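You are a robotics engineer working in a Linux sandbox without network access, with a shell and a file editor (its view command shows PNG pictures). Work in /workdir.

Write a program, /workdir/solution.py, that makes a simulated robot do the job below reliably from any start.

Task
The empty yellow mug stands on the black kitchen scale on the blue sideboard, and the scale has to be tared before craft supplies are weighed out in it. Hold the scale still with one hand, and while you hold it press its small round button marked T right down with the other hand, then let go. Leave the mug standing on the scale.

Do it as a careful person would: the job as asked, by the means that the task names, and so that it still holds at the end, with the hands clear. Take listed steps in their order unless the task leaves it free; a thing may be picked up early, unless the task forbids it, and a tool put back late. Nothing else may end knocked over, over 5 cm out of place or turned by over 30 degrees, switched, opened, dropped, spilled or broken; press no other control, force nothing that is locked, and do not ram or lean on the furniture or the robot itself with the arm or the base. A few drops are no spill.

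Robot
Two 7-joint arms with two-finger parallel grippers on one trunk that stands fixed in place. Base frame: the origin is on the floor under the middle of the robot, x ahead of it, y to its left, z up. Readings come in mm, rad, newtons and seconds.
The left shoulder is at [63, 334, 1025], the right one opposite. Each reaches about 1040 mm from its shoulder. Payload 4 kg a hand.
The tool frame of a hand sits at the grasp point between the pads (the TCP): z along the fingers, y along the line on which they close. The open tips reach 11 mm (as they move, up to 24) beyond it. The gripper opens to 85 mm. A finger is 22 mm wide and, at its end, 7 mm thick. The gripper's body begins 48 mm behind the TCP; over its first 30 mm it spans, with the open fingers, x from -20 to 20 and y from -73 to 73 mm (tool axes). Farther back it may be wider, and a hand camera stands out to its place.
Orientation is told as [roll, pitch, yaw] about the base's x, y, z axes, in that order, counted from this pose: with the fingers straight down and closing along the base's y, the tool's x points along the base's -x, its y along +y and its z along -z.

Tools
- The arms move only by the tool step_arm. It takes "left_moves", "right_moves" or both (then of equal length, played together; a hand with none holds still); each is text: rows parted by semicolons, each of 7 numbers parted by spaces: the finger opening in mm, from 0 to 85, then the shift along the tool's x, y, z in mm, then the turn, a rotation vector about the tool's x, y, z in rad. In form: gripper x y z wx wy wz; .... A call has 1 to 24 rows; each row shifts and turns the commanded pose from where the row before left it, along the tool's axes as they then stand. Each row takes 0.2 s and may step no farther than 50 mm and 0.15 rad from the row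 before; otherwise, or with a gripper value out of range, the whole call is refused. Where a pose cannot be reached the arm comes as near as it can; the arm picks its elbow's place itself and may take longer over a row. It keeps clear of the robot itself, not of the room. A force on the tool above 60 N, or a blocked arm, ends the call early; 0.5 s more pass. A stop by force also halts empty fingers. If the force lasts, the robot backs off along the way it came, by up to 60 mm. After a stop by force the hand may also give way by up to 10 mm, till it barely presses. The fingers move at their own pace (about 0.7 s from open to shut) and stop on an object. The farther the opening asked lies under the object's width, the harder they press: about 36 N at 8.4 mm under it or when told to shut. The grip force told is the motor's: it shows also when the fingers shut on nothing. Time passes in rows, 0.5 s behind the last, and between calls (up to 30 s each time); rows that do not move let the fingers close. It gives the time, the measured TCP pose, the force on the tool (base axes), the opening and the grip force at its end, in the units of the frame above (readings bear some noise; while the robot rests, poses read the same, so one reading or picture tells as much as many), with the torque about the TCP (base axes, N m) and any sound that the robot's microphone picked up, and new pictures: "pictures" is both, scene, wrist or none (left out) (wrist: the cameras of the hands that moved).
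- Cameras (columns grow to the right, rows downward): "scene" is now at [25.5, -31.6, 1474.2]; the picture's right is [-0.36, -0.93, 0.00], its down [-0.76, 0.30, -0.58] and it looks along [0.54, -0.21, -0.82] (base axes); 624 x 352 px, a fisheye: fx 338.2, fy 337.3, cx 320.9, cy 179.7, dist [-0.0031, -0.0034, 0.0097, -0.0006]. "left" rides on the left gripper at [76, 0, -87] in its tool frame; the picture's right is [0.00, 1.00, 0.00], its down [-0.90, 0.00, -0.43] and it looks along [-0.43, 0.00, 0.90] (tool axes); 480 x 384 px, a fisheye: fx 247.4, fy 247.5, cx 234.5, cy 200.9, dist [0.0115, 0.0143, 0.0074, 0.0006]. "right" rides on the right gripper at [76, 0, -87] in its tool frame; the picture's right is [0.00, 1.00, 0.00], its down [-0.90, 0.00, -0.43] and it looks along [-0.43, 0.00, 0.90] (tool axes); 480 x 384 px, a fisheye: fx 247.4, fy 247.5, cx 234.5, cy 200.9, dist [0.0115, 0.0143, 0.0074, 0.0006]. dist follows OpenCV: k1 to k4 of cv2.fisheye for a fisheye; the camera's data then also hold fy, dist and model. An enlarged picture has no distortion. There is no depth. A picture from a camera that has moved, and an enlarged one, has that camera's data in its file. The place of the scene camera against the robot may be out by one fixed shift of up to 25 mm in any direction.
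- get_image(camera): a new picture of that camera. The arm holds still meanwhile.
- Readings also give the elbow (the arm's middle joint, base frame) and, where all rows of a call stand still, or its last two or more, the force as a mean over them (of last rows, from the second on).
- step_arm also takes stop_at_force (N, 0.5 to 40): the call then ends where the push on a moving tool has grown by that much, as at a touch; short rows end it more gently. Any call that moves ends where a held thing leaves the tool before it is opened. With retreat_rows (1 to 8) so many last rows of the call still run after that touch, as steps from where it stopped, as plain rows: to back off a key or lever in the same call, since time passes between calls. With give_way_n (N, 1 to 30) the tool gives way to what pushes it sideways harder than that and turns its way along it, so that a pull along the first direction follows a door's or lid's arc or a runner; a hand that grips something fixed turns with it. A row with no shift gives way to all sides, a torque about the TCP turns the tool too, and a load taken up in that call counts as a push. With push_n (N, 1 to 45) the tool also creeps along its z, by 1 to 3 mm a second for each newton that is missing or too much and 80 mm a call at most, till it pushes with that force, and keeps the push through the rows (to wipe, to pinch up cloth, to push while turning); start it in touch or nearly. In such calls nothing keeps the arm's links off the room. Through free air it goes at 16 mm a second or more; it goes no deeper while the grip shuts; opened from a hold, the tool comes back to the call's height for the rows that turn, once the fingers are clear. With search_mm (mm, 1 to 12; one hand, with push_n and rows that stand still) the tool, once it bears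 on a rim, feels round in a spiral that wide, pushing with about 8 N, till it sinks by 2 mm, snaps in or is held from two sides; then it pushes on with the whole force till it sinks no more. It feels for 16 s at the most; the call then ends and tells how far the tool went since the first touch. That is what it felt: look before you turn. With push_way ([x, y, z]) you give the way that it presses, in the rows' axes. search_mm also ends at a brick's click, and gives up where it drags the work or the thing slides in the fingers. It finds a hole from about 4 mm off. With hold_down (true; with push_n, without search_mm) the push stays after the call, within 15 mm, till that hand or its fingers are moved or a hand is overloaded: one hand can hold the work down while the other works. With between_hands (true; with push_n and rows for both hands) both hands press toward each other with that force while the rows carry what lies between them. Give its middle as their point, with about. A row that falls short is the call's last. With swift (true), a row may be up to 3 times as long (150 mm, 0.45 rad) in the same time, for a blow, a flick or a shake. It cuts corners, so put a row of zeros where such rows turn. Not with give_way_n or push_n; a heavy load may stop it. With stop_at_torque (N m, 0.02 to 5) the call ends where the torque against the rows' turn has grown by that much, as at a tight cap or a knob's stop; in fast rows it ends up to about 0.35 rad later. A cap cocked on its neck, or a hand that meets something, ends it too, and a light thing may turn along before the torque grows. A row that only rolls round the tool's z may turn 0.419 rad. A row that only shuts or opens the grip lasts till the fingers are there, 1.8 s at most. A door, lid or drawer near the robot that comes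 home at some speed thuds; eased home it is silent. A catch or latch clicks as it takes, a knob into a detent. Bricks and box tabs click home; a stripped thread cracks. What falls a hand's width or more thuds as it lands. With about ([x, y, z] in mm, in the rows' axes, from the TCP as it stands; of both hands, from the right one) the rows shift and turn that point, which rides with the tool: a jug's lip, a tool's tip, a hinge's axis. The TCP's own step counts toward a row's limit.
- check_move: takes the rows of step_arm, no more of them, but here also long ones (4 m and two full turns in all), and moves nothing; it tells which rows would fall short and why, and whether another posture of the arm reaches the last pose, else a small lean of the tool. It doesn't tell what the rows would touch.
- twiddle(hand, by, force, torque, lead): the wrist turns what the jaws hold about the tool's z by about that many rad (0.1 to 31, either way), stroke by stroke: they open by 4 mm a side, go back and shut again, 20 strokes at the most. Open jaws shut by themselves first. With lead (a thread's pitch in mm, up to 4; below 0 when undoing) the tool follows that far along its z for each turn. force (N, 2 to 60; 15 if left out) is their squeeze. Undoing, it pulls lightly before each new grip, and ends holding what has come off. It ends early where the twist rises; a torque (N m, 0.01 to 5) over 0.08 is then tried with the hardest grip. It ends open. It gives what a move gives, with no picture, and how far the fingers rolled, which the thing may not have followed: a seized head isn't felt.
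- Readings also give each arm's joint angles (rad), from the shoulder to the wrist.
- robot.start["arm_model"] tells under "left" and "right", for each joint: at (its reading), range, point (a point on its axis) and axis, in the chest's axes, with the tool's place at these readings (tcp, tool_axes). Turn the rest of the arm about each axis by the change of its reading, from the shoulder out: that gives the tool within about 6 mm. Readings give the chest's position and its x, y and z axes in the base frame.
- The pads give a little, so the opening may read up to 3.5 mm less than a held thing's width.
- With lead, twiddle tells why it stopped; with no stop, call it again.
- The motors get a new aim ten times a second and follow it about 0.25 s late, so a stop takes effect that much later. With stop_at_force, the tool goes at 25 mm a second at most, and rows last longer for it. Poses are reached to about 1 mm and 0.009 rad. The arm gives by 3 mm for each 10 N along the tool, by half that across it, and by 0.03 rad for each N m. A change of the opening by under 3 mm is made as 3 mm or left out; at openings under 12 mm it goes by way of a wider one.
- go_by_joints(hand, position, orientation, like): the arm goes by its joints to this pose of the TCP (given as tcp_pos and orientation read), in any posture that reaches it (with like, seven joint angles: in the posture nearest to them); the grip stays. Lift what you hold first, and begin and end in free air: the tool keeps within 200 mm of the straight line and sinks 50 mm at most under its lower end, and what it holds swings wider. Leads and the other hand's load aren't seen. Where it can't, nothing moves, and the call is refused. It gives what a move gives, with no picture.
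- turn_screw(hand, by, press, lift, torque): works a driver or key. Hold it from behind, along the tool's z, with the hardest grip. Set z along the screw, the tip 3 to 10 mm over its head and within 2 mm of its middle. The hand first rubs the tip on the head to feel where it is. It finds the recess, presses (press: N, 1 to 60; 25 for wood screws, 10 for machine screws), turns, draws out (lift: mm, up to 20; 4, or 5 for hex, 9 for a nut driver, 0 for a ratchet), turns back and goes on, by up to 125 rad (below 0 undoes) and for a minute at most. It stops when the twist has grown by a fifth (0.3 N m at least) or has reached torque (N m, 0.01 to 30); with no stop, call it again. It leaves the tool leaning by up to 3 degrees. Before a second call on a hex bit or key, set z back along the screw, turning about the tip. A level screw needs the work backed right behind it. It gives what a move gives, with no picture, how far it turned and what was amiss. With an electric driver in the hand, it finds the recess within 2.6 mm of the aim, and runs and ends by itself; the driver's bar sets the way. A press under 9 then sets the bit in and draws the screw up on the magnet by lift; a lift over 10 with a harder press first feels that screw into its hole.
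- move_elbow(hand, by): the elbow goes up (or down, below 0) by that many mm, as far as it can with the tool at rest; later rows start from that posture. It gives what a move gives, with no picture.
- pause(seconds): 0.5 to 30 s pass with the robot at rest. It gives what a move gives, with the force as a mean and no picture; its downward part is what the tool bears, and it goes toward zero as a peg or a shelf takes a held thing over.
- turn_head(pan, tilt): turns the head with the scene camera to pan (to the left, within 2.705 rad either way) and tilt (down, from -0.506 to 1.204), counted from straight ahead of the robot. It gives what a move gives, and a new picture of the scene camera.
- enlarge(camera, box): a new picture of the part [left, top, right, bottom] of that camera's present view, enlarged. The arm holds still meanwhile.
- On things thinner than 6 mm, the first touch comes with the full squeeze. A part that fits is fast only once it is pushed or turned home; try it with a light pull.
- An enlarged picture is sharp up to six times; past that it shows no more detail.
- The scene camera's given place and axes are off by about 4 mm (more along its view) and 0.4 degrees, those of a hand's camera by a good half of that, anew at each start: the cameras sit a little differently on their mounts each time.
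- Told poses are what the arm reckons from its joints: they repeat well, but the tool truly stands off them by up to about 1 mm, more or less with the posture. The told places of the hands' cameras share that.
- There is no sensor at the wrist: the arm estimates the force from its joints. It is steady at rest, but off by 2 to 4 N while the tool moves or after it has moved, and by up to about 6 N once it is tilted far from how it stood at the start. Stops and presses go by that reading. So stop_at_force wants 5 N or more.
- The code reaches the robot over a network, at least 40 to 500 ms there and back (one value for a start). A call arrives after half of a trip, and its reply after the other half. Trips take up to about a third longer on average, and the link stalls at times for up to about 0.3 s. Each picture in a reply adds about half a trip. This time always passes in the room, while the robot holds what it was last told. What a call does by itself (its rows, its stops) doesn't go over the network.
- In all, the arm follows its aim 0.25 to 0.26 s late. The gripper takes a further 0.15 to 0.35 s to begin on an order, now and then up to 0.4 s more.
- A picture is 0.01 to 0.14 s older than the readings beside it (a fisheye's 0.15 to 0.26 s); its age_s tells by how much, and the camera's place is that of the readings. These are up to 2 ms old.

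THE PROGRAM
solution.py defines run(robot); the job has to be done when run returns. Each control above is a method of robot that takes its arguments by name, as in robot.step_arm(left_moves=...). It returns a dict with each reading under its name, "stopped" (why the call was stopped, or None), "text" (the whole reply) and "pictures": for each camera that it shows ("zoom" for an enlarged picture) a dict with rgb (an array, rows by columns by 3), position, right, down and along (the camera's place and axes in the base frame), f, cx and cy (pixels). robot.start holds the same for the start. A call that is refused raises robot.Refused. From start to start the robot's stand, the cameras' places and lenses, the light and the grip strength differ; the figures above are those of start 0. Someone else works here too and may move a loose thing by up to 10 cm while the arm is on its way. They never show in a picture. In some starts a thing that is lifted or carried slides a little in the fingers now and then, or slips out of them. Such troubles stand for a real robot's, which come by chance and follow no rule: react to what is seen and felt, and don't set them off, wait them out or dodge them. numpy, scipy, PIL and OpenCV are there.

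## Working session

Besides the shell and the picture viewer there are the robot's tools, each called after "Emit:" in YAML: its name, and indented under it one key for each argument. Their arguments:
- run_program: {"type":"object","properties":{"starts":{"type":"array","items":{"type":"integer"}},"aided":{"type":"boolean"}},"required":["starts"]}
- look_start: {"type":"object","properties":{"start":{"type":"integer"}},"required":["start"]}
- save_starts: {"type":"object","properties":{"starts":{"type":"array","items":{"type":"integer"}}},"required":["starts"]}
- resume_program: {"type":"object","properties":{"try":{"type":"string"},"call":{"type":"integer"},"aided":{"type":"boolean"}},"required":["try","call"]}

Start 0 reads:
time: 0.0
left_tcp_pos: [367.2, 81.9, 1162.6]
left_orientation: [0.0, 0.0, 0.0]
left_ft_force: [0.0, 0.0, 0.0]
left_torque: [0.0, 0.0, 0.0]
left_finger_gap: 85.3
left_grip_force: 0.2
left_joint angles: [0.579, 0.202, -0.127, 1.258, 0.026, 1.682, 2.438]
left_elbow: [133.0, 288.9, 1437.0]
right_tcp_pos: [320.8, -197.5, 1204.4]
right_orientation: [0.002, 0.0, -0.003]
right_ft_force: [0.0, 0.0, 0.0]
right_torque: [0.0, 0.0, 0.0]
right_finger_gap: 85.3
right_grip_force: 0.0
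right_joint angles: [1.121, -0.063, 0.604, 1.401, 0.035, 1.791, 2.628]
right_elbow: [55.8, -353.1, 1444.9]
chest position: [-0.1, -0.2, 1024.8]
chest axes: [[1.0, 0.0, 0.0], [0.0, 1.0, 0.0], [0.0, 0.0, 1.0]]
head pan, tilt: [-0.37, 0.956]
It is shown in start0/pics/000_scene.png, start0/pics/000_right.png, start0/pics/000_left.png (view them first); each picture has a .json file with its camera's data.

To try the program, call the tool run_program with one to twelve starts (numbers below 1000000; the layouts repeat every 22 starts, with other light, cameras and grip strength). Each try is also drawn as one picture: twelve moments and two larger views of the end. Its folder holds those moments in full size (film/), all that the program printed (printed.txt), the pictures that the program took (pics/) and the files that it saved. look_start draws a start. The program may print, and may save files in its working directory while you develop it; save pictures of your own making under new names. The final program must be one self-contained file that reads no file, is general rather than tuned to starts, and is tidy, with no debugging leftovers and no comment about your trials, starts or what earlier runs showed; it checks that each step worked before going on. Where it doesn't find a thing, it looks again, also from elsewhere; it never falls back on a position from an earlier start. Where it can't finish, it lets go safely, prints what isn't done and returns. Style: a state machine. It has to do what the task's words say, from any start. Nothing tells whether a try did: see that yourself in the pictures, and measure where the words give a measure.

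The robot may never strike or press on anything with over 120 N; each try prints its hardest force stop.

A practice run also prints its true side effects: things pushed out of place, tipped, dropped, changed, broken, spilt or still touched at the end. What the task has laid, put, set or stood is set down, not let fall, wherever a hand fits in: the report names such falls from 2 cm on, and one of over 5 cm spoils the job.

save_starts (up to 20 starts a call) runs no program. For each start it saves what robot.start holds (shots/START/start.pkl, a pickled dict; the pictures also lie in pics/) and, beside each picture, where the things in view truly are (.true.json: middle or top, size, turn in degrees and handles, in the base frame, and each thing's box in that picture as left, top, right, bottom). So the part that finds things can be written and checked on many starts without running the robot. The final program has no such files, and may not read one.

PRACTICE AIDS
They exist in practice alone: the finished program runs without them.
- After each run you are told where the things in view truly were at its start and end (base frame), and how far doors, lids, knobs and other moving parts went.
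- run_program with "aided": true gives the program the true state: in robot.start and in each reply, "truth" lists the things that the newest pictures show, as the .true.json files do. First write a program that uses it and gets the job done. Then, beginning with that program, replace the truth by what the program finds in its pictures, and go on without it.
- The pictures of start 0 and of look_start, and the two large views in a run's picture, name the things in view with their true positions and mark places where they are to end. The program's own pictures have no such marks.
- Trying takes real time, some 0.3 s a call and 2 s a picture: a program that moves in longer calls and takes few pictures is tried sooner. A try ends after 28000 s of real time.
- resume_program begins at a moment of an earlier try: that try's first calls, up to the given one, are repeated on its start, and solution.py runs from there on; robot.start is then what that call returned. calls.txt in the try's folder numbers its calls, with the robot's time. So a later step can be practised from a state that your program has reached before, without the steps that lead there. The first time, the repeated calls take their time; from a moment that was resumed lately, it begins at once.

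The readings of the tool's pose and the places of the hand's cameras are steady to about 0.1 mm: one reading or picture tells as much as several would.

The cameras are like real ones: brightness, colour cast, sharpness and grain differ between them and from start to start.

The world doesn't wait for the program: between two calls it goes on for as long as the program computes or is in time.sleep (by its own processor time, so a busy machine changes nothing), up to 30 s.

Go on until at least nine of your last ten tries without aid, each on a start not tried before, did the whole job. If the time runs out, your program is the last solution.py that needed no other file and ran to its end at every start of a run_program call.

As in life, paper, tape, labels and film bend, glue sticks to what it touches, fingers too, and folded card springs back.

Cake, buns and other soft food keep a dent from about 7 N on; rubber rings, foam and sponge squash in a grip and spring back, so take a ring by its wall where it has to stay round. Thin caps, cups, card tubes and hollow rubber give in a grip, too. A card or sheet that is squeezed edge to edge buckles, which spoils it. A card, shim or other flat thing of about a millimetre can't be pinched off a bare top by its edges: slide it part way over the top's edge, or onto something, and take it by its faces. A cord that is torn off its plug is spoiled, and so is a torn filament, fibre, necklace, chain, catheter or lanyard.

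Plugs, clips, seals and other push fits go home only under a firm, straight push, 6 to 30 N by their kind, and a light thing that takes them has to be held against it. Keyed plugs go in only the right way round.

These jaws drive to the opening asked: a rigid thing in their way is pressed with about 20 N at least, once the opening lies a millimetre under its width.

```bash
cd /workdir; ls -laR . | head -50; cat start0/pics/*.json
```

```text
.:
total 16
drwxr-xr-x  4 agent agent 4096 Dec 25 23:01 .
drwxr-xr-x 22 root  root  4096 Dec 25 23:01 ..
drwxr-xr-x  2 agent agent 4096 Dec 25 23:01 pics
drwxr-xr-x  3 agent agent 4096 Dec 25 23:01 start0

./pics:
total 8
drwxr-xr-x 2 agent agent 4096 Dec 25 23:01 .
drwxr-xr-x 4 agent agent 4096 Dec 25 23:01 ..

./start0:
total 12
drwxr-xr-x 3 agent agent 4096 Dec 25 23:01 .
drwxr-xr-x 4 agent agent 4096 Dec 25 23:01 ..
drwxr-xr-x 2 agent agent 4096 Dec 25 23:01 pics

./start0/pics:
total 792
drwxr-xr-x 2 agent agent   4096 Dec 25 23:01 .
drwxr-xr-x 3 agent agent   4096 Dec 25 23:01 ..
-rw-r--r-- 1 agent agent    266 Jan  1  1970 000_left.json
-rw-r--r-- 1 agent agent 216454 Jan  1  1970 000_left.png
-rw-r--r-- 1 agent agent    269 Jan  1  1970 000_right.json
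-rw-r--r-- 1 agent agent 255014 Jan  1  1970 000_right.png
-rw-r--r-- 1 agent agent    273 Jan  1  1970 000_scene.json
-rw-r--r-- 1 agent agent 313998 Jan  1  1970 000_scene.png
{"position": [290.5, 81.6, 1248.3], "right": [0.0001, 1.0, -0.0007], "down": [0.903, 0.0002, 0.4297], "along": [0.4297, -0.0007, -0.903], "f": 247.4, "cx": 234.5, "cy": 200.9, "fy": 247.5, "dist": [0.0115, 0.0143, 0.0074, 0.0006], "model": "fisheye", "age_s": 0.194}{"position": [244.9, -196.7, 1291.3], "right": [0.0041, 1.0, 0.0006], "down": [0.9027, -0.004, 0.4301], "along": [0.4301, -0.0012, -0.9027], "f": 247.4, "cx": 234.5, "cy": 200.9, "fy": 247.5, "dist": [0.0115, 0.0143, 0.0074, 0.0006], "model": "fisheye", "age_s": 0.232}{"position": [25.5, -31.6, 1474.2], "right": [-0.3616, -0.9323, 0.0], "down": [-0.7616, 0.2954, -0.5769], "along": [0.5378, -0.2086, -0.8168], "f": 338.2, "cx": 320.9, "cy": 179.7, "fy": 337.3, "dist": [-0.0031, -0.0034, 0.0097, -0.0006], "model": "fisheye", "age_s": 0.19}
```

View /workdir/start0/pics/000_scene.png

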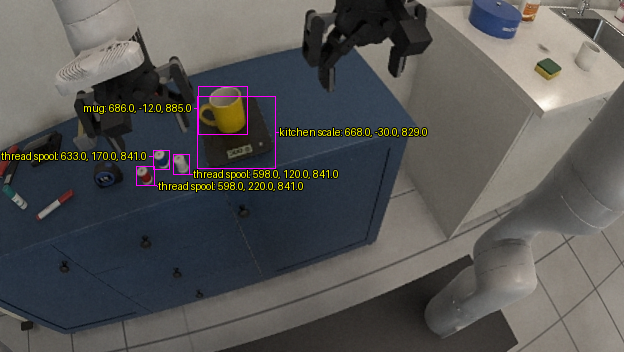

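View /workdir/start0/pics/000_right.png

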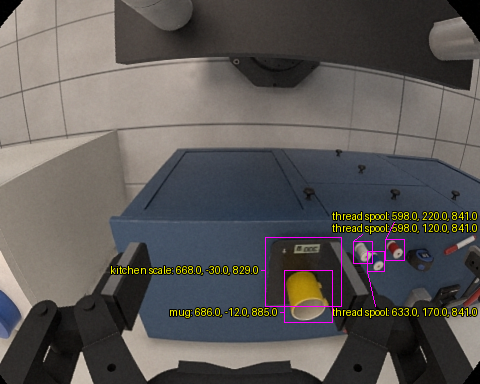

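View /workdir/start0/pics/000_left.png

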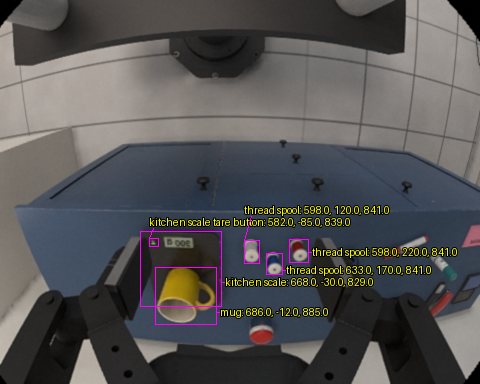

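Emit:
save_starts:
  starts: [0,1,2,3,4,5,6,7,8,9,10,11]

```text
shots/0: start.pkl, pics/000_scene.true.json, pics/000_right.true.json, pics/000_left.true.json
shots/1: start.pkl, pics/000_scene.true.json, pics/000_right.true.json, pics/000_left.true.json
shots/2: start.pkl, pics/000_scene.true.json, pics/000_right.true.json, pics/000_left.true.json
shots/3: start.pkl, pics/000_scene.true.json, pics/000_right.true.json, pics/000_left.true.json
shots/4: start.pkl, pics/000_scene.true.json, pics/000_right.true.json, pics/000_left.true.json
shots/5: start.pkl, pics/000_scene.true.json, pics/000_right.true.json, pics/000_left.true.json
shots/6: start.pkl, pics/000_scene.true.json, pics/000_right.true.json, pics/000_left.true.json
shots/7: start.pkl, pics/000_scene.true.json, pics/000_right.true.json, pics/000_left.true.json
shots/8: start.pkl, pics/000_scene.true.json, pics/000_right.true.json, pics/000_left.true.json
shots/9: start.pkl, pics/000_scene.true.json, pics/000_right.true.json, pics/000_left.true.json
shots/10: start.pkl, pics/000_scene.true.json, pics/000_right.true.json, pics/000_left.true.json
shots/11: start.pkl, pics/000_scene.true.json, pics/000_right.true.json, pics/000_left.true.json
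```

```bash
cd /workdir; python3 -V; python3 -c "import cv2, numpy, scipy; print(cv2.__version__, numpy.__version__, scipy.__version__)"; nproc; free -g; pip list 2>/dev/null | head -50
```

```text
Python 3.13.15
4.12.0 2.3.5 1.16.1
2
               total        used        free      shared  buff/cache   available
Mem:               3           0           3           0           0           3
Swap:              0           0           0
```

Emit:
save_starts:
  starts: [12,13,14,15,16,17,18,19,20,21]

```text
shots/12: start.pkl, pics/000_scene.true.json, pics/000_right.true.json, pics/000_left.true.json
shots/13: start.pkl, pics/000_scene.true.json, pics/000_right.true.json, pics/000_left.true.json
shots/14: start.pkl, pics/000_scene.true.json, pics/000_right.true.json, pics/000_left.true.json
shots/15: start.pkl, pics/000_scene.true.json, pics/000_right.true.json, pics/000_left.true.json
shots/16: start.pkl, pics/000_scene.true.json, pics/000_right.true.json, pics/000_left.true.json
shots/17: start.pkl, pics/000_scene.true.json, pics/000_right.true.json, pics/000_left.true.json
shots/18: start.pkl, pics/000_scene.true.json, pics/000_right.true.json, pics/000_left.true.json
shots/19: start.pkl, pics/000_scene.true.json, pics/000_right.true.json, pics/000_left.true.json
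shots/20: start.pkl, pics/000_scene.true.json, pics/000_right.true.json, pics/000_left.true.json
shots/21: start.pkl, pics/000_scene.true.json, pics/000_right.true.json, pics/000_left.true.json
```

```bash
cd /workdir; ls shots/0/pics; cat shots/0/pics/*.true.json; python3 -c "
import pickle
d=pickle.load(open('shots/0/start.pkl','rb'))
for k,v in d.items():
    if k=='pictures':
        for c,p in v.items(): print(c,{a:(b if a!='rgb' else b.shape) for a,b in p.items()})
    else: print(k,repr(v))
"
```

```text
000_left.json
000_left.png
000_left.true.json
000_right.json
000_right.png
000_right.true.json
000_scene.json
000_scene.png
000_scene.true.json
{"time_s": 0.0, "things": [{"name": "kitchen scale", "centre": [668.0, -30.0, 829.0], "size": [170.0, 220.0, 18.0], "yaw": -90.0, "tilt": 0, "foot_top_z": [820.0, 838.0], "box": [140, 231, 221, 306]}, {"name": "kitchen scale tare button", "centre": [582.0, -85.0, 839.0], "handles": [[582.0, -85.0, 841.0]], "moves": "slides", "axis": [0.0, 0.0, -1.0], "now": -0.0, "shut_open": [0.0, 2.0], "box": [149, 238, 158, 246]}, {"name": "thread spool", "centre": [598.0, 120.0, 841.0], "size": [28.0, 28.0, 43.0], "yaw": 90.0, "tilt": 0, "foot_top_z": [820.0, 863.0], "box": [244, 240, 259, 263]}, {"name": "thread spool", "centre": [598.0, 220.0, 841.0], "size": [28.0, 28.0, 43.0], "yaw": 90.0, "tilt": 0, "foot_top_z": [820.0, 863.0], "box": [289, 239, 308, 262]}, {"name": "thread spool", "centre": [633.0, 170.0, 841.0], "size": [28.0, 28.0, 43.0], "yaw": 90.0, "tilt": 0, "foot_top_z": [820.0, 863.0], "box": [266, 253, 282, 274]}, {"name": "mug", "centre": [686.0, -12.0, 885.0], "size": [116.0, 78.0, 95.0], "yaw": 90.0, "tilt": 0, "foot_top_z": [838.0, 933.0], "handles": [[686.0, 42.0, 893.0]], "box": [155, 267, 216, 324]}]}{"time_s":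 0.0, "things": [{"name": "kitchen scale", "centre": [668.0, -30.0, 829.0], "size": [170.0, 220.0, 18.0], "yaw": -90.0, "tilt": 0, "foot_top_z": [820.0, 838.0], "box": [265, 237, 341, 306]}, {"name": "kitchen scale tare button", "centre": [582.0, -85.0, 839.0], "handles": [[582.0, -85.0, 841.0]], "moves": "slides", "axis": [0.0, 0.0, -1.0], "now": -0.0, "shut_open": [0.0, 2.0]}, {"name": "thread spool", "centre": [598.0, 120.0, 841.0], "size": [28.0, 28.0, 43.0], "yaw": 90.0, "tilt": 0, "foot_top_z": [820.0, 863.0], "box": [353, 241, 372, 263]}, {"name": "thread spool", "centre": [598.0, 220.0, 841.0], "size": [28.0, 28.0, 43.0], "yaw": 90.0, "tilt": 0, "foot_top_z": [820.0, 863.0], "box": [385, 239, 404, 260]}, {"name": "thread spool", "centre": [633.0, 170.0, 841.0], "size": [28.0, 28.0, 43.0], "yaw": 90.0, "tilt": 0, "foot_top_z": [820.0, 863.0], "box": [367, 251, 384, 271]}, {"name": "mug", "centre": [686.0, -12.0, 885.0], "size": [116.0, 78.0, 95.0], "yaw": 90.0, "tilt": 0, "foot_top_z": [838.0, 933.0], "handles": [[686.0, 42.0, 893.0]], "box": [284, 270, 332, 322]}]}{"time_s": 0.0, "things": [{"name": "kitchen scale", "centre": [668.0, -30.0, 829.0], "size": [170.0, 220.0, 18.0], "yaw": -90.0, "tilt": 0, "foot_top_z": [820.0, 838.0], "box": [197, 96, 275, 168]}, {"name": "kitchen scale tare button", "centre": [582.0, -85.0, 839.0], "handles": [[582.0, -85.0, 841.0]], "moves": "slides", "axis": [0.0, 0.0, -1.0], "now": -0.0, "shut_open": [0.0, 2.0]}, {"name": "thread spool", "centre": [598.0, 120.0, 841.0], "size": [28.0, 28.0, 43.0], "yaw": 90.0, "tilt": 0, "foot_top_z": [820.0, 863.0], "box": [173, 154, 189, 174]}, {"name": "thread spool", "centre": [598.0, 220.0, 841.0], "size": [28.0, 28.0, 43.0], "yaw": 90.0, "tilt": 0, "foot_top_z": [820.0, 863.0], "box": [136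, 166, 154, 185]}, {"name": "thread spool", "centre": [633.0, 170.0, 841.0], "size": [28.0, 28.0, 43.0], "yaw": 90.0, "tilt": 0, "foot_top_z": [820.0, 863.0], "box": [153, 150, 169, 169]}, {"name": "mug", "centre": [686.0, -12.0, 885.0], "size": [116.0, 78.0, 95.0], "yaw": 90.0, "tilt": 0, "foot_top_z": [838.0, 933.0], "handles": [[686.0, 42.0, 893.0]], "box": [198, 86, 247, 134]}]}stopped None
text 'time: 0.0\nleft_tcp_pos: [367.2, 81.9, 1162.6]\nleft_orientation: [0.0, 0.0, 0.0]\nleft_ft_force: [0.0, 0.0, 0.0]\nleft_torque: [0.0, 0.0, 0.0]\nleft_finger_gap: 85.3\nleft_grip_force: 0.2\nleft_joint angles: [0.579, 0.202, -0.127, 1.258, 0.026, 1.682, 2.438]\nleft_elbow: [133.0, 288.9, 1437.0]\nright_tcp_pos: [320.8, -197.5, 1204.4]\nright_orientation: [0.002, 0.0, -0.003]\nright_ft_force: [0.0, 0.0, 0.0]\nright_torque: [0.0, 0.0, 0.0]\nright_finger_gap: 85.3\nright_grip_force: 0.0\nright_joint angles: [1.121, -0.063, 0.604, 1.401, 0.035, 1.791, 2.628]\nright_elbow: [55.8, -353.1, 1444.9]\nchest position: [-0.1, -0.2, 1024.8]\nchest axes: [[1.0, 0.0, 0.0], [0.0, 1.0, 0.0], [0.0, 0.0, 1.0]]\nhead pan, tilt: [-0.37, 0.956]'
time 0.0
left_tcp_pos [367.2, 81.9, 1162.6]
left_orientation [0.0, 0.0, 0.0]
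left_ft_force [0.0, 0.0, 0.0]
left_torque [0.0, 0.0, 0.0]
left_finger_gap 85.3
left_grip_force 0.2
left_joint angles [0.579, 0.202, -0.127, 1.258, 0.026, 1.682, 2.438]
left_elbow [133.0, 288.9, 1437.0]
right_tcp_pos [320.8, -197.5, 1204.4]
right_orientation [0.002, 0.0, -0.003]
right_ft_force [0.0, 0.0, 0.0]
right_torque [0.0, 0.0, 0.0]
right_finger_gap 85.3
right_grip_force 0.0
right_joint angles [1.121, -0.063, 0.604, 1.401, 0.035, 1.791, 2.628]
right_elbow [55.8, -353.1, 1444.9]
chest position [-0.1, -0.2, 1024.8]
chest axes [[1.0, 0.0, 0.0], [0.0, 1.0, 0.0], [0.0, 0.0, 1.0]]
head pan, tilt [-0.37, 0.956]
scene {'position': array([  25.5,  -31.6, 1474.2]), 'right': array([-0.3616, -0.9323,  0.    ]), 'down': array([-0.7616,  0.2954, -0.5769]), 'along': array([ 0.5378, -0.2086, -0.8168]), 'f': 338.2, 'cx': 320.9, 'cy': 179.7, 'fy': 337.3, 'dist': array([-0.0031, -0.0034,  0.0097, -0.0006]), 'model': 'fisheye', 'age_s': 0.19, 'rgb': (352, 624, 3)}
right {'position': array([ 244.9, -196.7, 1291.3]), 'right': array([4.1e-03, 1.0e+00, 6.0e-04]), 'down': array([ 0.9027, -0.004 ,  0.4301]), 'along': array([ 0.4301, -0.0012, -0.9027]), 'f': 247.4, 'cx': 234.5, 'cy': 200.9, 'fy': 247.5, 'dist': array([0.0115, 0.0143, 0.0074, 0.0006]), 'model': 'fisheye', 'age_s': 0.232, 'rgb': (384, 480, 3)}
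left {'position': array([ 290.5,   81.6, 1248.3]), 'right': array([ 1.e-04,  1.e+00, -7.e-04]), 'down': array([9.030e-01, 2.000e-04, 4.297e-01]), 'along': array([ 4.297e-01, -7.000e-04, -9.030e-01]), 'f': 247.4, 'cx': 234.5, 'cy': 200.9, 'fy': 247.5, 'dist': array([0.0115, 0.0143, 0.0074, 0.0006]), 'model': 'fisheye', 'age_s': 0.194, 'rgb': (384, 480, 3)}
arm_model {'left': {'at': [0.57945, 0.20281, -0.12811, 1.25838, 0.02601, 1.6825, 2.4391], 'range': [[-3.05433, 3.05433], [-2.19911, 2.19911], [-3.05433, 3.05433], [0.03491, 2.53073], [-3.05433, 3.05433], [-2.04204, 2.04204], [-3.05433, 3.05433]], 'point': [[60.0, 330.0, -128.4], [62.9, 334.5, 0.0], [101.9, 316.6, 206.1], [133.2, 288.6, 412.3], [287.2, 149.9, 435.6], [367.5, 81.8, 447.4], [367.3, 81.8, 279.9]], 'axis': [[0.0, 0.0, -1.0], [0.5476, 0.8367, 0.0], [0.1685, -0.1103, 0.9795], [0.6478, 0.7614, -0.0257], [0.7587, -0.6419, 0.111], [0.6458, 0.7635, 0.0001], [-0.0002, 0.0004, -1.0]], 'slides': [False, False, False, False, False, False, False], 'tcp': [367.3, 81.8, 137.9], 'tool_axes': [[-1.0, -0.0004, 0.0002], [-0.0004, 1.0, 0.0004], [-0.0002, 0.0004, -1.0]]}, 'right': {'at': [1.11998, -0.06213, 0.60476, 1.40115, 0.03491, 1.79036, 2.62934], 'range': [[-3.05433, 3.05433], [-2.19911, 2.19911], [-3.05433, 3.05433], [0.03491, 2.53073], [-3.05433, 3.05433], [-2.04204, 2.04204], [-3.05433, 3.05433]], 'point': [[60.0, -330.0, -128.4], [64.8, -332.3, 0.0], [64.9, -346.9, 210.0], [56.0, -353.1, 420.2], [230.6, -248.6, 466.0], [320.8, -198.1, 489.2], [320.7, -197.7, 321.8]], 'axis': [[0.0, 0.0, 1.0], [-0.9001, 0.4356, 0.0], [0.0271, 0.0559, -0.9981], [-0.4933, 0.8691, 0.0353], [-0.8524, -0.4749, -0.219], [-0.487, 0.8734, 0.0013], [-0.0003, -0.0017, 1.0]], 'slides': [False, False, False, False, False, False, False], 'tcp': [320.8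, -197.5, 179.7], 'tool_axes': [[-1.0, 0.0036, -0.0003], [0.0036, 1.0, 0.0017], [0.0003, 0.0017, -1.0]]}}
```

```bash
cd /workdir; cat > dump.py <<'E'
import json,pickle,glob,sys
import numpy as np
from PIL import Image
for s in range(22):
    d=pickle.load(open(f'shots/{s}/start.pkl','rb'))
    th={}
    seen={}
    for c in ['scene','left','right']:
        t=json.load(open(f'shots/{s}/pics/000_{c}.true.json'))
        for x in t['things']:
            th[(x['name'],tuple(x['centre']))]=x
            if 'box' in x: seen.setdefault(x['name'],set()).add(c)
    print('---',s,'L',d['left_tcp_pos'],d['left_orientation'],'R',d['right_tcp_pos'],d['right_orientation'],d['head pan, tilt'], d['chest position'])
    for k,x in th.items():
        print('   ',x['name'],x['centre'],x.get('size'),x.get('yaw'),x.get('foot_top_z'),x.get('handles'),x.get('shut_open'),sorted(seen.get(x['name'],[])))
ims=[Image.fromarray(pickle.load(open(f'shots/{s}/start.pkl','rb'))['pictures']['scene']['rgb']) for s in range(22)]
for k in range(0,22,9):
    M=Image.new('RGB',(624*3,352*3))
    for i,im in enumerate(ims[k:k+9]): M.paste(im,((i%3)*624,(i//3)*352))
    M.save(f'm_scene{k}.png')
E
python3 dump.py
```

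```text
--- 0 L [367.2, 81.9, 1162.6] [0.0, 0.0, 0.0] R [320.8, -197.5, 1204.4] [0.002, 0.0, -0.003] [-0.37, 0.956] [-0.1, -0.2, 1024.8]
    kitchen scale [668.0, -30.0, 829.0] [170.0, 220.0, 18.0] -90.0 [820.0, 838.0] None None ['left', 'right', 'scene']
    kitchen scale tare button [582.0, -85.0, 839.0] None None None [[582.0, -85.0, 841.0]] [0.0, 2.0] ['left']
    thread spool [598.0, 120.0, 841.0] [28.0, 28.0, 43.0] 90.0 [820.0, 863.0] None None ['left', 'right', 'scene']
    thread spool [598.0, 220.0, 841.0] [28.0, 28.0, 43.0] 90.0 [820.0, 863.0] None None ['left', 'right', 'scene']
    thread spool [633.0, 170.0, 841.0] [28.0, 28.0, 43.0] 90.0 [820.0, 863.0] None None ['left', 'right', 'scene']
    mug [686.0, -12.0, 885.0] [116.0, 78.0, 95.0] 90.0 [838.0, 933.0] [[686.0, 42.0, 893.0]] None ['left', 'right', 'scene']
--- 1 L [344.4, 151.8, 1193.1] [0.0, 0.0, 0.0] R [354.8, -125.9, 1169.1] [0.002, 0.0, 0.0] [0.335, 1.014] [-0.0, -0.1, 1024.8]
    kitchen scale [668.0, 70.0, 829.0] [170.0, 220.0, 18.0] -90.0 [820.0, 838.0] None None ['left', 'right', 'scene']
    kitchen scale tare button [582.0, 15.0, 839.0] None None None [[582.0, 15.0, 841.0]] [0.0, 2.0] ['left', 'right']
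    thread spool [598.0, 220.0, 841.0] [28.0, 28.0, 43.0] 90.0 [820.0, 863.0] None None ['left', 'right', 'scene']
--- 2 L [341.4, 158.4, 1176.8] [0.0, 0.0, 0.0] R [341.8, -157.2, 1195.9] [0.002, -0.004, 0.0] [-0.047, 1.072] [-0.0, 0.0, 1024.8]
    kitchen scale [668.0, 20.0, 829.0] [170.0, 220.0, 18.0] -90.0 [820.0, 838.0] None None ['left', 'right', 'scene']
    kitchen scale tare button [582.0, -35.0, 839.0] None None None [[582.0, -35.0, 841.0]] [0.0, 2.0] ['right']
    thread spool [598.0, 170.0, 841.0] [28.0, 28.0, 43.0] 90.0 [820.0, 863.0] None None ['left', 'right', 'scene']
    thread spool [598.0, 270.0, 841.0] [28.0, 28.0, 43.0] 90.0 [820.0, 863.0] None None ['left', 'right', 'scene']
    thread spool [633.0, 220.0, 841.0] [28.0, 28.0, 43.0] 90.0 [820.0, 863.0] None None ['left', 'right', 'scene']
--- 3 L [358.5, 113.9, 1194.4] [0.0, 0.0, 0.0] R [331.2, -177.6, 1207.9] [0.0, 0.0, 0.002] [-0.023, 0.74] [0.1, 0.0, 1024.7]
    kitchen scale [668.0, -30.0, 829.0] [170.0, 220.0, 18.0] -90.0 [820.0, 838.0] None None ['left', 'right', 'scene']
    thread spool [598.0, 120.0, 841.0] [28.0, 28.0, 43.0] 90.0 [820.0, 863.0] None None ['left', 'right', 'scene']
    thread spool [598.0, 220.0, 841.0] [28.0, 28.0, 43.0] 90.0 [820.0, 863.0] None None ['left', 'right', 'scene']
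--- 4 L [339.6, 162.4, 1192.7] [0.0, 0.0, 0.002] R [356.7, -119.5, 1157.0] [0.0, 0.0, 0.002] [-0.188, 0.649] [-0.1, 0.0, 1024.8]
    kitchen scale [668.0, 70.0, 829.0] [170.0, 220.0, 18.0] -90.0 [820.0, 838.0] None None ['left', 'right', 'scene']
    kitchen scale tare button [582.0, 15.0, 839.0] None None None [[582.0, 15.0, 841.0]] [0.0, 2.0] ['left', 'right']
    thread spool [598.0, 220.0, 841.0] [28.0, 28.0, 43.0] 90.0 [820.0, 863.0] None None ['left', 'right', 'scene']
--- 5 L [345.9, 147.2, 1159.1] [0.0, 0.002, -0.002] R [356.1, -121.9, 1163.2] [0.0, 0.0, 0.0] [0.037, 0.597] [-0.1, 0.1, 1025.0]
    kitchen scale [668.0, 20.0, 829.0] [170.0, 220.0, 18.0] -90.0 [820.0, 838.0] None None ['left', 'right', 'scene']
    kitchen scale tare button [582.0, -35.0, 839.0] None None None [[582.0, -35.0, 841.0]] [0.0, 2.0] ['right']
    thread spool [598.0, 170.0, 841.0] [28.0, 28.0, 43.0] 90.0 [820.0, 863.0] None None ['left', 'right', 'scene']
    thread spool [598.0, 270.0, 841.0] [28.0, 28.0, 43.0] 90.0 [820.0, 863.0] None None ['left', 'right', 'scene']
    thread spool [633.0, 220.0, 841.0] [28.0, 28.0, 43.0] 90.0 [820.0, 863.0] None None ['left', 'right', 'scene']
--- 6 L [431.1, 159.5, 1126.7] [0.0, 0.0, 0.0] R [421.0, -186.7, 1118.5] [0.002, -0.004, 0.002] [-0.599, 0.602] [0.0, 0.1, 1024.9]
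    kitchen scale [668.0, -30.0, 829.0] [170.0, 220.0, 18.0] -90.0 [820.0, 838.0] None None ['left', 'right', 'scene']
    kitchen scale tare button [582.0, -85.0, 839.0] None None None [[582.0, -85.0, 841.0]] [0.0, 2.0] ['left', 'right']
    thread spool [598.0, 120.0, 841.0] [28.0, 28.0, 43.0] 90.0 [820.0, 863.0] None None ['left', 'right', 'scene']
    thread spool [598.0, 220.0, 841.0] [28.0, 28.0, 43.0] 90.0 [820.0, 863.0] None None ['left', 'right', 'scene']
    thread spool [633.0, 170.0, 841.0] [28.0, 28.0, 43.0] 90.0 [820.0, 863.0] None None ['left', 'right', 'scene']
    tape measure [638.0, 330.0, 853.0] [72.0, 32.0, 67.0] -90.0 [820.0, 887.0] None None ['left', 'right', 'scene']
    mug [686.0, -12.0, 885.0] [116.0, 78.0, 95.0] 90.0 [838.0, 933.0] [[686.0, 42.0, 893.0]] None ['left', 'right', 'scene']
--- 7 L [463.6, 284.4, 1110.1] [-0.002, -0.004, 0.0] R [425.1, -175.3, 1142.8] [0.0, 0.0, 0.0] [0.131, 0.71] [-0.0, -0.2, 1024.8]
    kitchen scale [668.0, 70.0, 829.0] [170.0, 220.0, 18.0] -90.0 [820.0, 838.0] None None ['left', 'right', 'scene']
    kitchen scale tare button [582.0, 15.0, 839.0] None None None [[582.0, 15.0, 841.0]] [0.0, 2.0] ['left', 'right']
    thread spool [598.0, 320.0, 841.0] [28.0, 28.0, 43.0] 90.0 [820.0, 863.0] None None ['left', 'right', 'scene']
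    thread spool [598.0, 220.0, 841.0] [28.0, 28.0, 43.0] 90.0 [820.0, 863.0] None None ['left', 'right', 'scene']
    thread spool [633.0, 270.0, 841.0] [28.0, 28.0, 43.0] 90.0 [820.0, 863.0] None None ['left', 'right', 'scene']
    tape measure [638.0, 430.0, 853.0] [72.0, 32.0, 67.0] -90.0 [820.0, 887.0] None None ['left', 'right', 'scene']
    mug [686.0, 88.0, 885.0] [116.0, 78.0, 95.0] 90.0 [838.0, 933.0] [[686.0, 142.0, 893.0]] None ['left', 'right', 'scene']
--- 8 L [343.5, 152.3, 1202.6] [0.0, 0.0, -0.002] R [433.0, -154.2, 1089.4] [0.0, 0.0, 0.002] [-0.422, 1.119] [0.1, 0.2, 1024.8]
    kitchen scale [668.0, 20.0, 829.0] [170.0, 220.0, 18.0] -90.0 [820.0, 838.0] None None ['left', 'right', 'scene']
    kitchen scale tare button [582.0, -35.0, 839.0] None None None [[582.0, -35.0, 841.0]] [0.0, 2.0] ['left', 'right']
    mug [686.0, 38.0, 885.0] [116.0, 78.0, 95.0] 90.0 [838.0, 933.0] [[686.0, 92.0, 893.0]] None ['left', 'right', 'scene']
    thread spool [598.0, 170.0, 841.0] [28.0, 28.0, 43.0] 90.0 [820.0, 863.0] None None ['left', 'right', 'scene']
--- 9 L [433.2, 153.8, 1121.9] [0.0, 0.0, 0.0] R [395.1, -235.0, 1174.9] [0.002, -0.002, 0.002] [0.035, 1.126] [0.1, -0.1, 1024.9]
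    kitchen scale [668.0, -30.0, 829.0] [170.0, 220.0, 18.0] -90.0 [820.0, 838.0] None None ['left', 'right', 'scene']
    kitchen scale tare button [582.0, -85.0, 839.0] None None None [[582.0, -85.0, 841.0]] [0.0, 2.0] ['left', 'right']
    thread spool [598.0, 120.0, 841.0] [28.0, 28.0, 43.0] 90.0 [820.0, 863.0] None None ['left', 'right', 'scene']
    thread spool [598.0, 220.0, 841.0] [28.0, 28.0, 43.0] 90.0 [820.0, 863.0] None None ['left', 'right', 'scene']
    thread spool [633.0, 170.0, 841.0] [28.0, 28.0, 43.0] 90.0 [820.0, 863.0] None None ['left', 'right', 'scene']
    tape measure [638.0, 330.0, 853.0] [72.0, 32.0, 67.0] -90.0 [820.0, 887.0] None None ['left', 'right', 'scene']
    mug [686.0, -12.0, 885.0] [116.0, 78.0, 95.0] 90.0 [838.0, 933.0] [[686.0, 42.0, 893.0]] None ['left', 'right', 'scene']
--- 10 L [387.8, 247.0, 1174.3] [-0.002, -0.001, 0.0] R [434.9, -149.7, 1110.5] [0.0, 0.0, 0.0] [-0.298, 0.6] [0.0, -0.0, 1024.9]
    kitchen scale [668.0, 70.0, 829.0] [170.0, 220.0, 18.0] -90.0 [820.0, 838.0] None None ['left', 'right', 'scene']
    kitchen scale tare button [582.0, 15.0, 839.0] None None None [[582.0, 15.0, 841.0]] [0.0, 2.0] ['left', 'right']
    thread spool [598.0, 220.0, 841.0] [28.0, 28.0, 43.0] 90.0 [820.0, 863.0] None None ['left', 'right', 'scene']
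    thread spool [598.0, 320.0, 841.0] [28.0, 28.0, 43.0] 90.0 [820.0, 863.0] None None ['left', 'right', 'scene']
    mug [686.0, 88.0, 885.0] [116.0, 78.0, 95.0] 90.0 [838.0, 933.0] [[686.0, 142.0, 893.0]] None ['left', 'right', 'scene']
    thread spool [633.0, 270.0, 841.0] [28.0, 28.0, 43.0] 90.0 [820.0, 863.0] None None ['left', 'right', 'scene']
    tape measure [638.0, 430.0, 853.0] [72.0, 32.0, 67.0] -90.0 [820.0, 887.0] None None ['left', 'right', 'scene']
--- 11 L [423.2, 178.8, 1109.9] [0.0, -0.002, 0.0] R [436.3, -145.1, 1113.0] [0.0, 0.0, 0.002] [-0.225, 1.185] [0.0, 0.1, 1024.9]
    kitchen scale [668.0, 20.0, 829.0] [170.0, 220.0, 18.0] -90.0 [820.0, 838.0] None None ['left', 'right', 'scene']
    kitchen scale tare button [582.0, -35.0, 839.0] None None None [[582.0, -35.0, 841.0]] [0.0, 2.0] ['left', 'right']
    thread spool [598.0, 170.0, 841.0] [28.0, 28.0, 43.0] 90.0 [820.0, 863.0] None None ['left', 'right', 'scene']
    thread spool [598.0, 270.0, 841.0] [28.0, 28.0, 43.0] 90.0 [820.0, 863.0] None None ['left', 'right', 'scene']
    thread spool [633.0, 220.0, 841.0] [28.0, 28.0, 43.0] 90.0 [820.0, 863.0] None None ['left', 'right', 'scene']
    mug [686.0, 38.0, 885.0] [116.0, 78.0, 95.0] 90.0 [838.0, 933.0] [[686.0, 92.0, 893.0]] None ['left', 'right', 'scene']
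    tape measure [638.0, 380.0, 853.0] [72.0, 32.0, 67.0] -90.0 [820.0, 887.0] None None ['left', 'right', 'scene']
--- 12 L [445.1, 114.4, 1131.9] [0.0, 0.0, 0.0] R [397.9, -230.7, 1114.2] [0.0, 0.0, 0.0] [0.494, 1.121] [-0.0, 0.0, 1024.9]
    kitchen scale [668.0, -30.0, 829.0] [170.0, 220.0, 18.0] -90.0 [820.0, 838.0] None None ['left', 'right', 'scene']
    kitchen scale tare button [582.0, -85.0, 839.0] None None None [[582.0, -85.0, 841.0]] [0.0, 2.0] ['left', 'right']
    thread spool [598.0, 120.0, 841.0] [28.0, 28.0, 43.0] 90.0 [820.0, 863.0] None None ['left', 'right', 'scene']
    thread spool [598.0, 220.0, 841.0] [28.0, 28.0, 43.0] 90.0 [820.0, 863.0] None None ['left', 'right', 'scene']
    thread spool [633.0, 170.0, 841.0] [28.0, 28.0, 43.0] 90.0 [820.0, 863.0] None None ['left', 'right', 'scene']
    mug [686.0, -12.0, 885.0] [116.0, 78.0, 95.0] 90.0 [838.0, 933.0] [[686.0, 42.0, 893.0]] None ['left', 'right', 'scene']
    tape measure [638.0, 330.0, 853.0] [72.0, 32.0, 67.0] -90.0 [820.0, 887.0] None None ['left', 'right', 'scene']
--- 13 L [321.3, 195.7, 1204.6] [0.0, 0.0, 0.0] R [442.0, -126.9, 1089.4] [0.0, 0.0, 0.0] [-0.044, 0.756] [0.1, -0.0, 1024.9]
    kitchen scale [668.0, 70.0, 829.0] [170.0, 220.0, 18.0] -90.0 [820.0, 838.0] None None ['left', 'right', 'scene']
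    kitchen scale tare button [582.0, 15.0, 839.0] None None None [[582.0, 15.0, 841.0]] [0.0, 2.0] ['right']
    mug [686.0, 88.0, 885.0] [116.0, 78.0, 95.0] 90.0 [838.0, 933.0] [[686.0, 142.0, 893.0]] None ['left', 'right', 'scene']
--- 14 L [357.1, 116.1, 1171.8] [0.002, -0.005, 0.002] R [355.2, -124.9, 1160.4] [0.002, 0.0, 0.0] [-0.143, 0.763] [-0.1, -0.1, 1024.8]
    kitchen scale [668.0, 20.0, 829.0] [170.0, 220.0, 18.0] -90.0 [820.0, 838.0] None None ['left', 'right', 'scene']
    kitchen scale tare button [582.0, -35.0, 839.0] None None None [[582.0, -35.0, 841.0]] [0.0, 2.0] ['left', 'right']
    thread spool [598.0, 170.0, 841.0] [28.0, 28.0, 43.0] 90.0 [820.0, 863.0] None None ['left', 'right', 'scene']
    thread spool [598.0, 270.0, 841.0] [28.0, 28.0, 43.0] 90.0 [820.0, 863.0] None None ['left', 'right', 'scene']
    thread spool [633.0, 220.0, 841.0] [28.0, 28.0, 43.0] 90.0 [820.0, 863.0] None None ['left', 'right', 'scene']
    mug [686.0, 38.0, 885.0] [116.0, 78.0, 95.0] 90.0 [838.0, 933.0] [[686.0, 92.0, 893.0]] None ['left', 'right', 'scene']
--- 15 L [320.6, 195.9, 1218.8] [0.0, 0.002, -0.002] R [359.4, -110.9, 1173.3] [0.002, -0.002, 0.002] [0.173, 0.545] [-0.0, 0.0, 1024.8]
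    kitchen scale [668.0, 70.0, 829.0] [170.0, 220.0, 18.0] -90.0 [820.0, 838.0] None None ['left', 'right', 'scene']
    kitchen scale tare button [582.0, 15.0, 839.0] None None None [[582.0, 15.0, 841.0]] [0.0, 2.0] ['right']
--- 16 L [342.6, 155.5, 1193.0] [0.0, 0.0, 0.0] R [350.8, -135.0, 1174.0] [0.002, 0.0, 0.0] [0.408, 1.03] [0.0, 0.2, 1024.7]
    kitchen scale [668.0, 20.0, 829.0] [170.0, 220.0, 18.0] -90.0 [820.0, 838.0] None None ['left', 'right', 'scene']
    kitchen scale tare button [582.0, -35.0, 839.0] None None None [[582.0, -35.0, 841.0]] [0.0, 2.0] ['left', 'right']
    thread spool [598.0, 170.0, 841.0] [28.0, 28.0, 43.0] 90.0 [820.0, 863.0] None None ['left', 'right', 'scene']
    thread spool [598.0, 270.0, 841.0] [28.0, 28.0, 43.0] 90.0 [820.0, 863.0] None None ['left', 'right', 'scene']
--- 17 L [338.8, 163.2, 1178.3] [0.0, 0.0, 0.0] R [420.1, -187.0, 1113.7] [0.0, 0.0, 0.0] [-0.098, 0.812] [0.0, 0.1, 1024.7]
    kitchen scale [668.0, 20.0, 829.0] [170.0, 220.0, 18.0] -90.0 [820.0, 838.0] None None ['left', 'right', 'scene']
    kitchen scale tare button [582.0, -35.0, 839.0] None None None [[582.0, -35.0, 841.0]] [0.0, 2.0] ['right']
    mug [686.0, 38.0, 885.0] [116.0, 78.0, 95.0] 90.0 [838.0, 933.0] [[686.0, 92.0, 893.0]] None ['left', 'right', 'scene']
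    thread spool [598.0, 170.0, 841.0] [28.0, 28.0, 43.0] 90.0 [820.0, 863.0] None None ['left', 'right', 'scene']
    thread spool [598.0, 270.0, 841.0] [28.0, 28.0, 43.0] 90.0 [820.0, 863.0] None None ['left', 'right', 'scene']
--- 18 L [339.1, 161.6, 1188.7] [0.0, 0.0, 0.0] R [404.7, -218.9, 1145.6] [0.002, 0.0, 0.0] [-0.223, 0.665] [-0.0, 0.1, 1024.9]
    kitchen scale [668.0, 20.0, 829.0] [170.0, 220.0, 18.0] -90.0 [820.0, 838.0] None None ['left', 'right', 'scene']
    kitchen scale tare button [582.0, -35.0, 839.0] None None None [[582.0, -35.0, 841.0]] [0.0, 2.0] ['right']
    thread spool [598.0, 170.0, 841.0] [28.0, 28.0, 43.0] 90.0 [820.0, 863.0] None None ['left', 'right', 'scene']
    thread spool [598.0, 270.0, 841.0] [28.0, 28.0, 43.0] 90.0 [820.0, 863.0] None None ['left', 'right', 'scene']
--- 19 L [338.9, 164.0, 1205.9] [-0.001, 0.0, 0.002] R [427.0, -170.5, 1137.4] [0.0, 0.0, 0.002] [-0.419, 0.934] [0.0, -0.1, 1024.6]
    kitchen scale [668.0, 20.0, 829.0] [170.0, 220.0, 18.0] -90.0 [820.0, 838.0] None None ['left', 'right', 'scene']
    kitchen scale tare button [582.0, -35.0, 839.0] None None None [[582.0, -35.0, 841.0]] [0.0, 2.0] ['right']
    mug [686.0, 38.0, 885.0] [116.0, 78.0, 95.0] 90.0 [838.0, 933.0] [[686.0, 92.0, 893.0]] None ['left', 'right', 'scene']
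    thread spool [598.0, 170.0, 841.0] [28.0, 28.0, 43.0] 90.0 [820.0, 863.0] None None ['left', 'right', 'scene']
--- 20 L [418.4, 190.4, 1109.6] [0.0, 0.0, 0.0] R [419.9, -189.2, 1089.7] [0.0, -0.003, 0.0] [0.168, 0.906] [-0.1, 0.0, 1024.8]
    kitchen scale [668.0, 20.0, 829.0] [170.0, 220.0, 18.0] -90.0 [820.0, 838.0] None None ['left', 'right', 'scene']
    kitchen scale tare button [582.0, -35.0, 839.0] None None None [[582.0, -35.0, 841.0]] [0.0, 2.0] ['left', 'right']
    thread spool [598.0, 170.0, 841.0] [28.0, 28.0, 43.0] 90.0 [820.0, 863.0] None None ['left', 'right', 'scene']
    thread spool [598.0, 270.0, 841.0] [28.0, 28.0, 43.0] 90.0 [820.0, 863.0] None None ['left', 'right', 'scene']
    thread spool [633.0, 220.0, 841.0] [28.0, 28.0, 43.0] 90.0 [820.0, 863.0] None None ['left', 'right', 'scene']
    tape measure [638.0, 380.0, 853.0] [72.0, 32.0, 67.0] -90.0 [820.0, 887.0] None None ['left', 'right', 'scene']
    mug [686.0, 38.0, 885.0] [116.0, 78.0, 95.0] 90.0 [838.0, 933.0] [[686.0, 92.0, 893.0]] None ['left', 'right', 'scene']
--- 21 L [430.0, 164.0, 1135.1] [0.0, -0.002, 0.0] R [421.3, -183.9, 1131.0] [0.0, 0.0, 0.0] [0.211, 1.025] [0.1, 0.1, 1025.0]
    kitchen scale [668.0, 20.0, 829.0] [170.0, 220.0, 18.0] -90.0 [820.0, 838.0] None None ['left', 'right', 'scene']
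    kitchen scale tare button [582.0, -35.0, 839.0] None None None [[582.0, -35.0, 841.0]] [0.0, 2.0] ['left', 'right']
    thread spool [598.0, 170.0, 841.0] [28.0, 28.0, 43.0] 90.0 [820.0, 863.0] None None ['left', 'right', 'scene']
    thread spool [598.0, 270.0, 841.0] [28.0, 28.0, 43.0] 90.0 [820.0, 863.0] None None ['left', 'right', 'scene']
    thread spool [633.0, 220.0, 841.0] [28.0, 28.0, 43.0] 90.0 [820.0, 863.0] None None ['left', 'right', 'scene']
    mug [686.0, 38.0, 885.0] [116.0, 78.0, 95.0] 90.0 [838.0, 933.0] [[686.0, 92.0, 893.0]] None ['left', 'right', 'scene']
    tape measure [638.0, 380.0, 853.0] [72.0, 32.0, 67.0] -90.0 [820.0, 887.0] None None ['left', 'right', 'scene']
```

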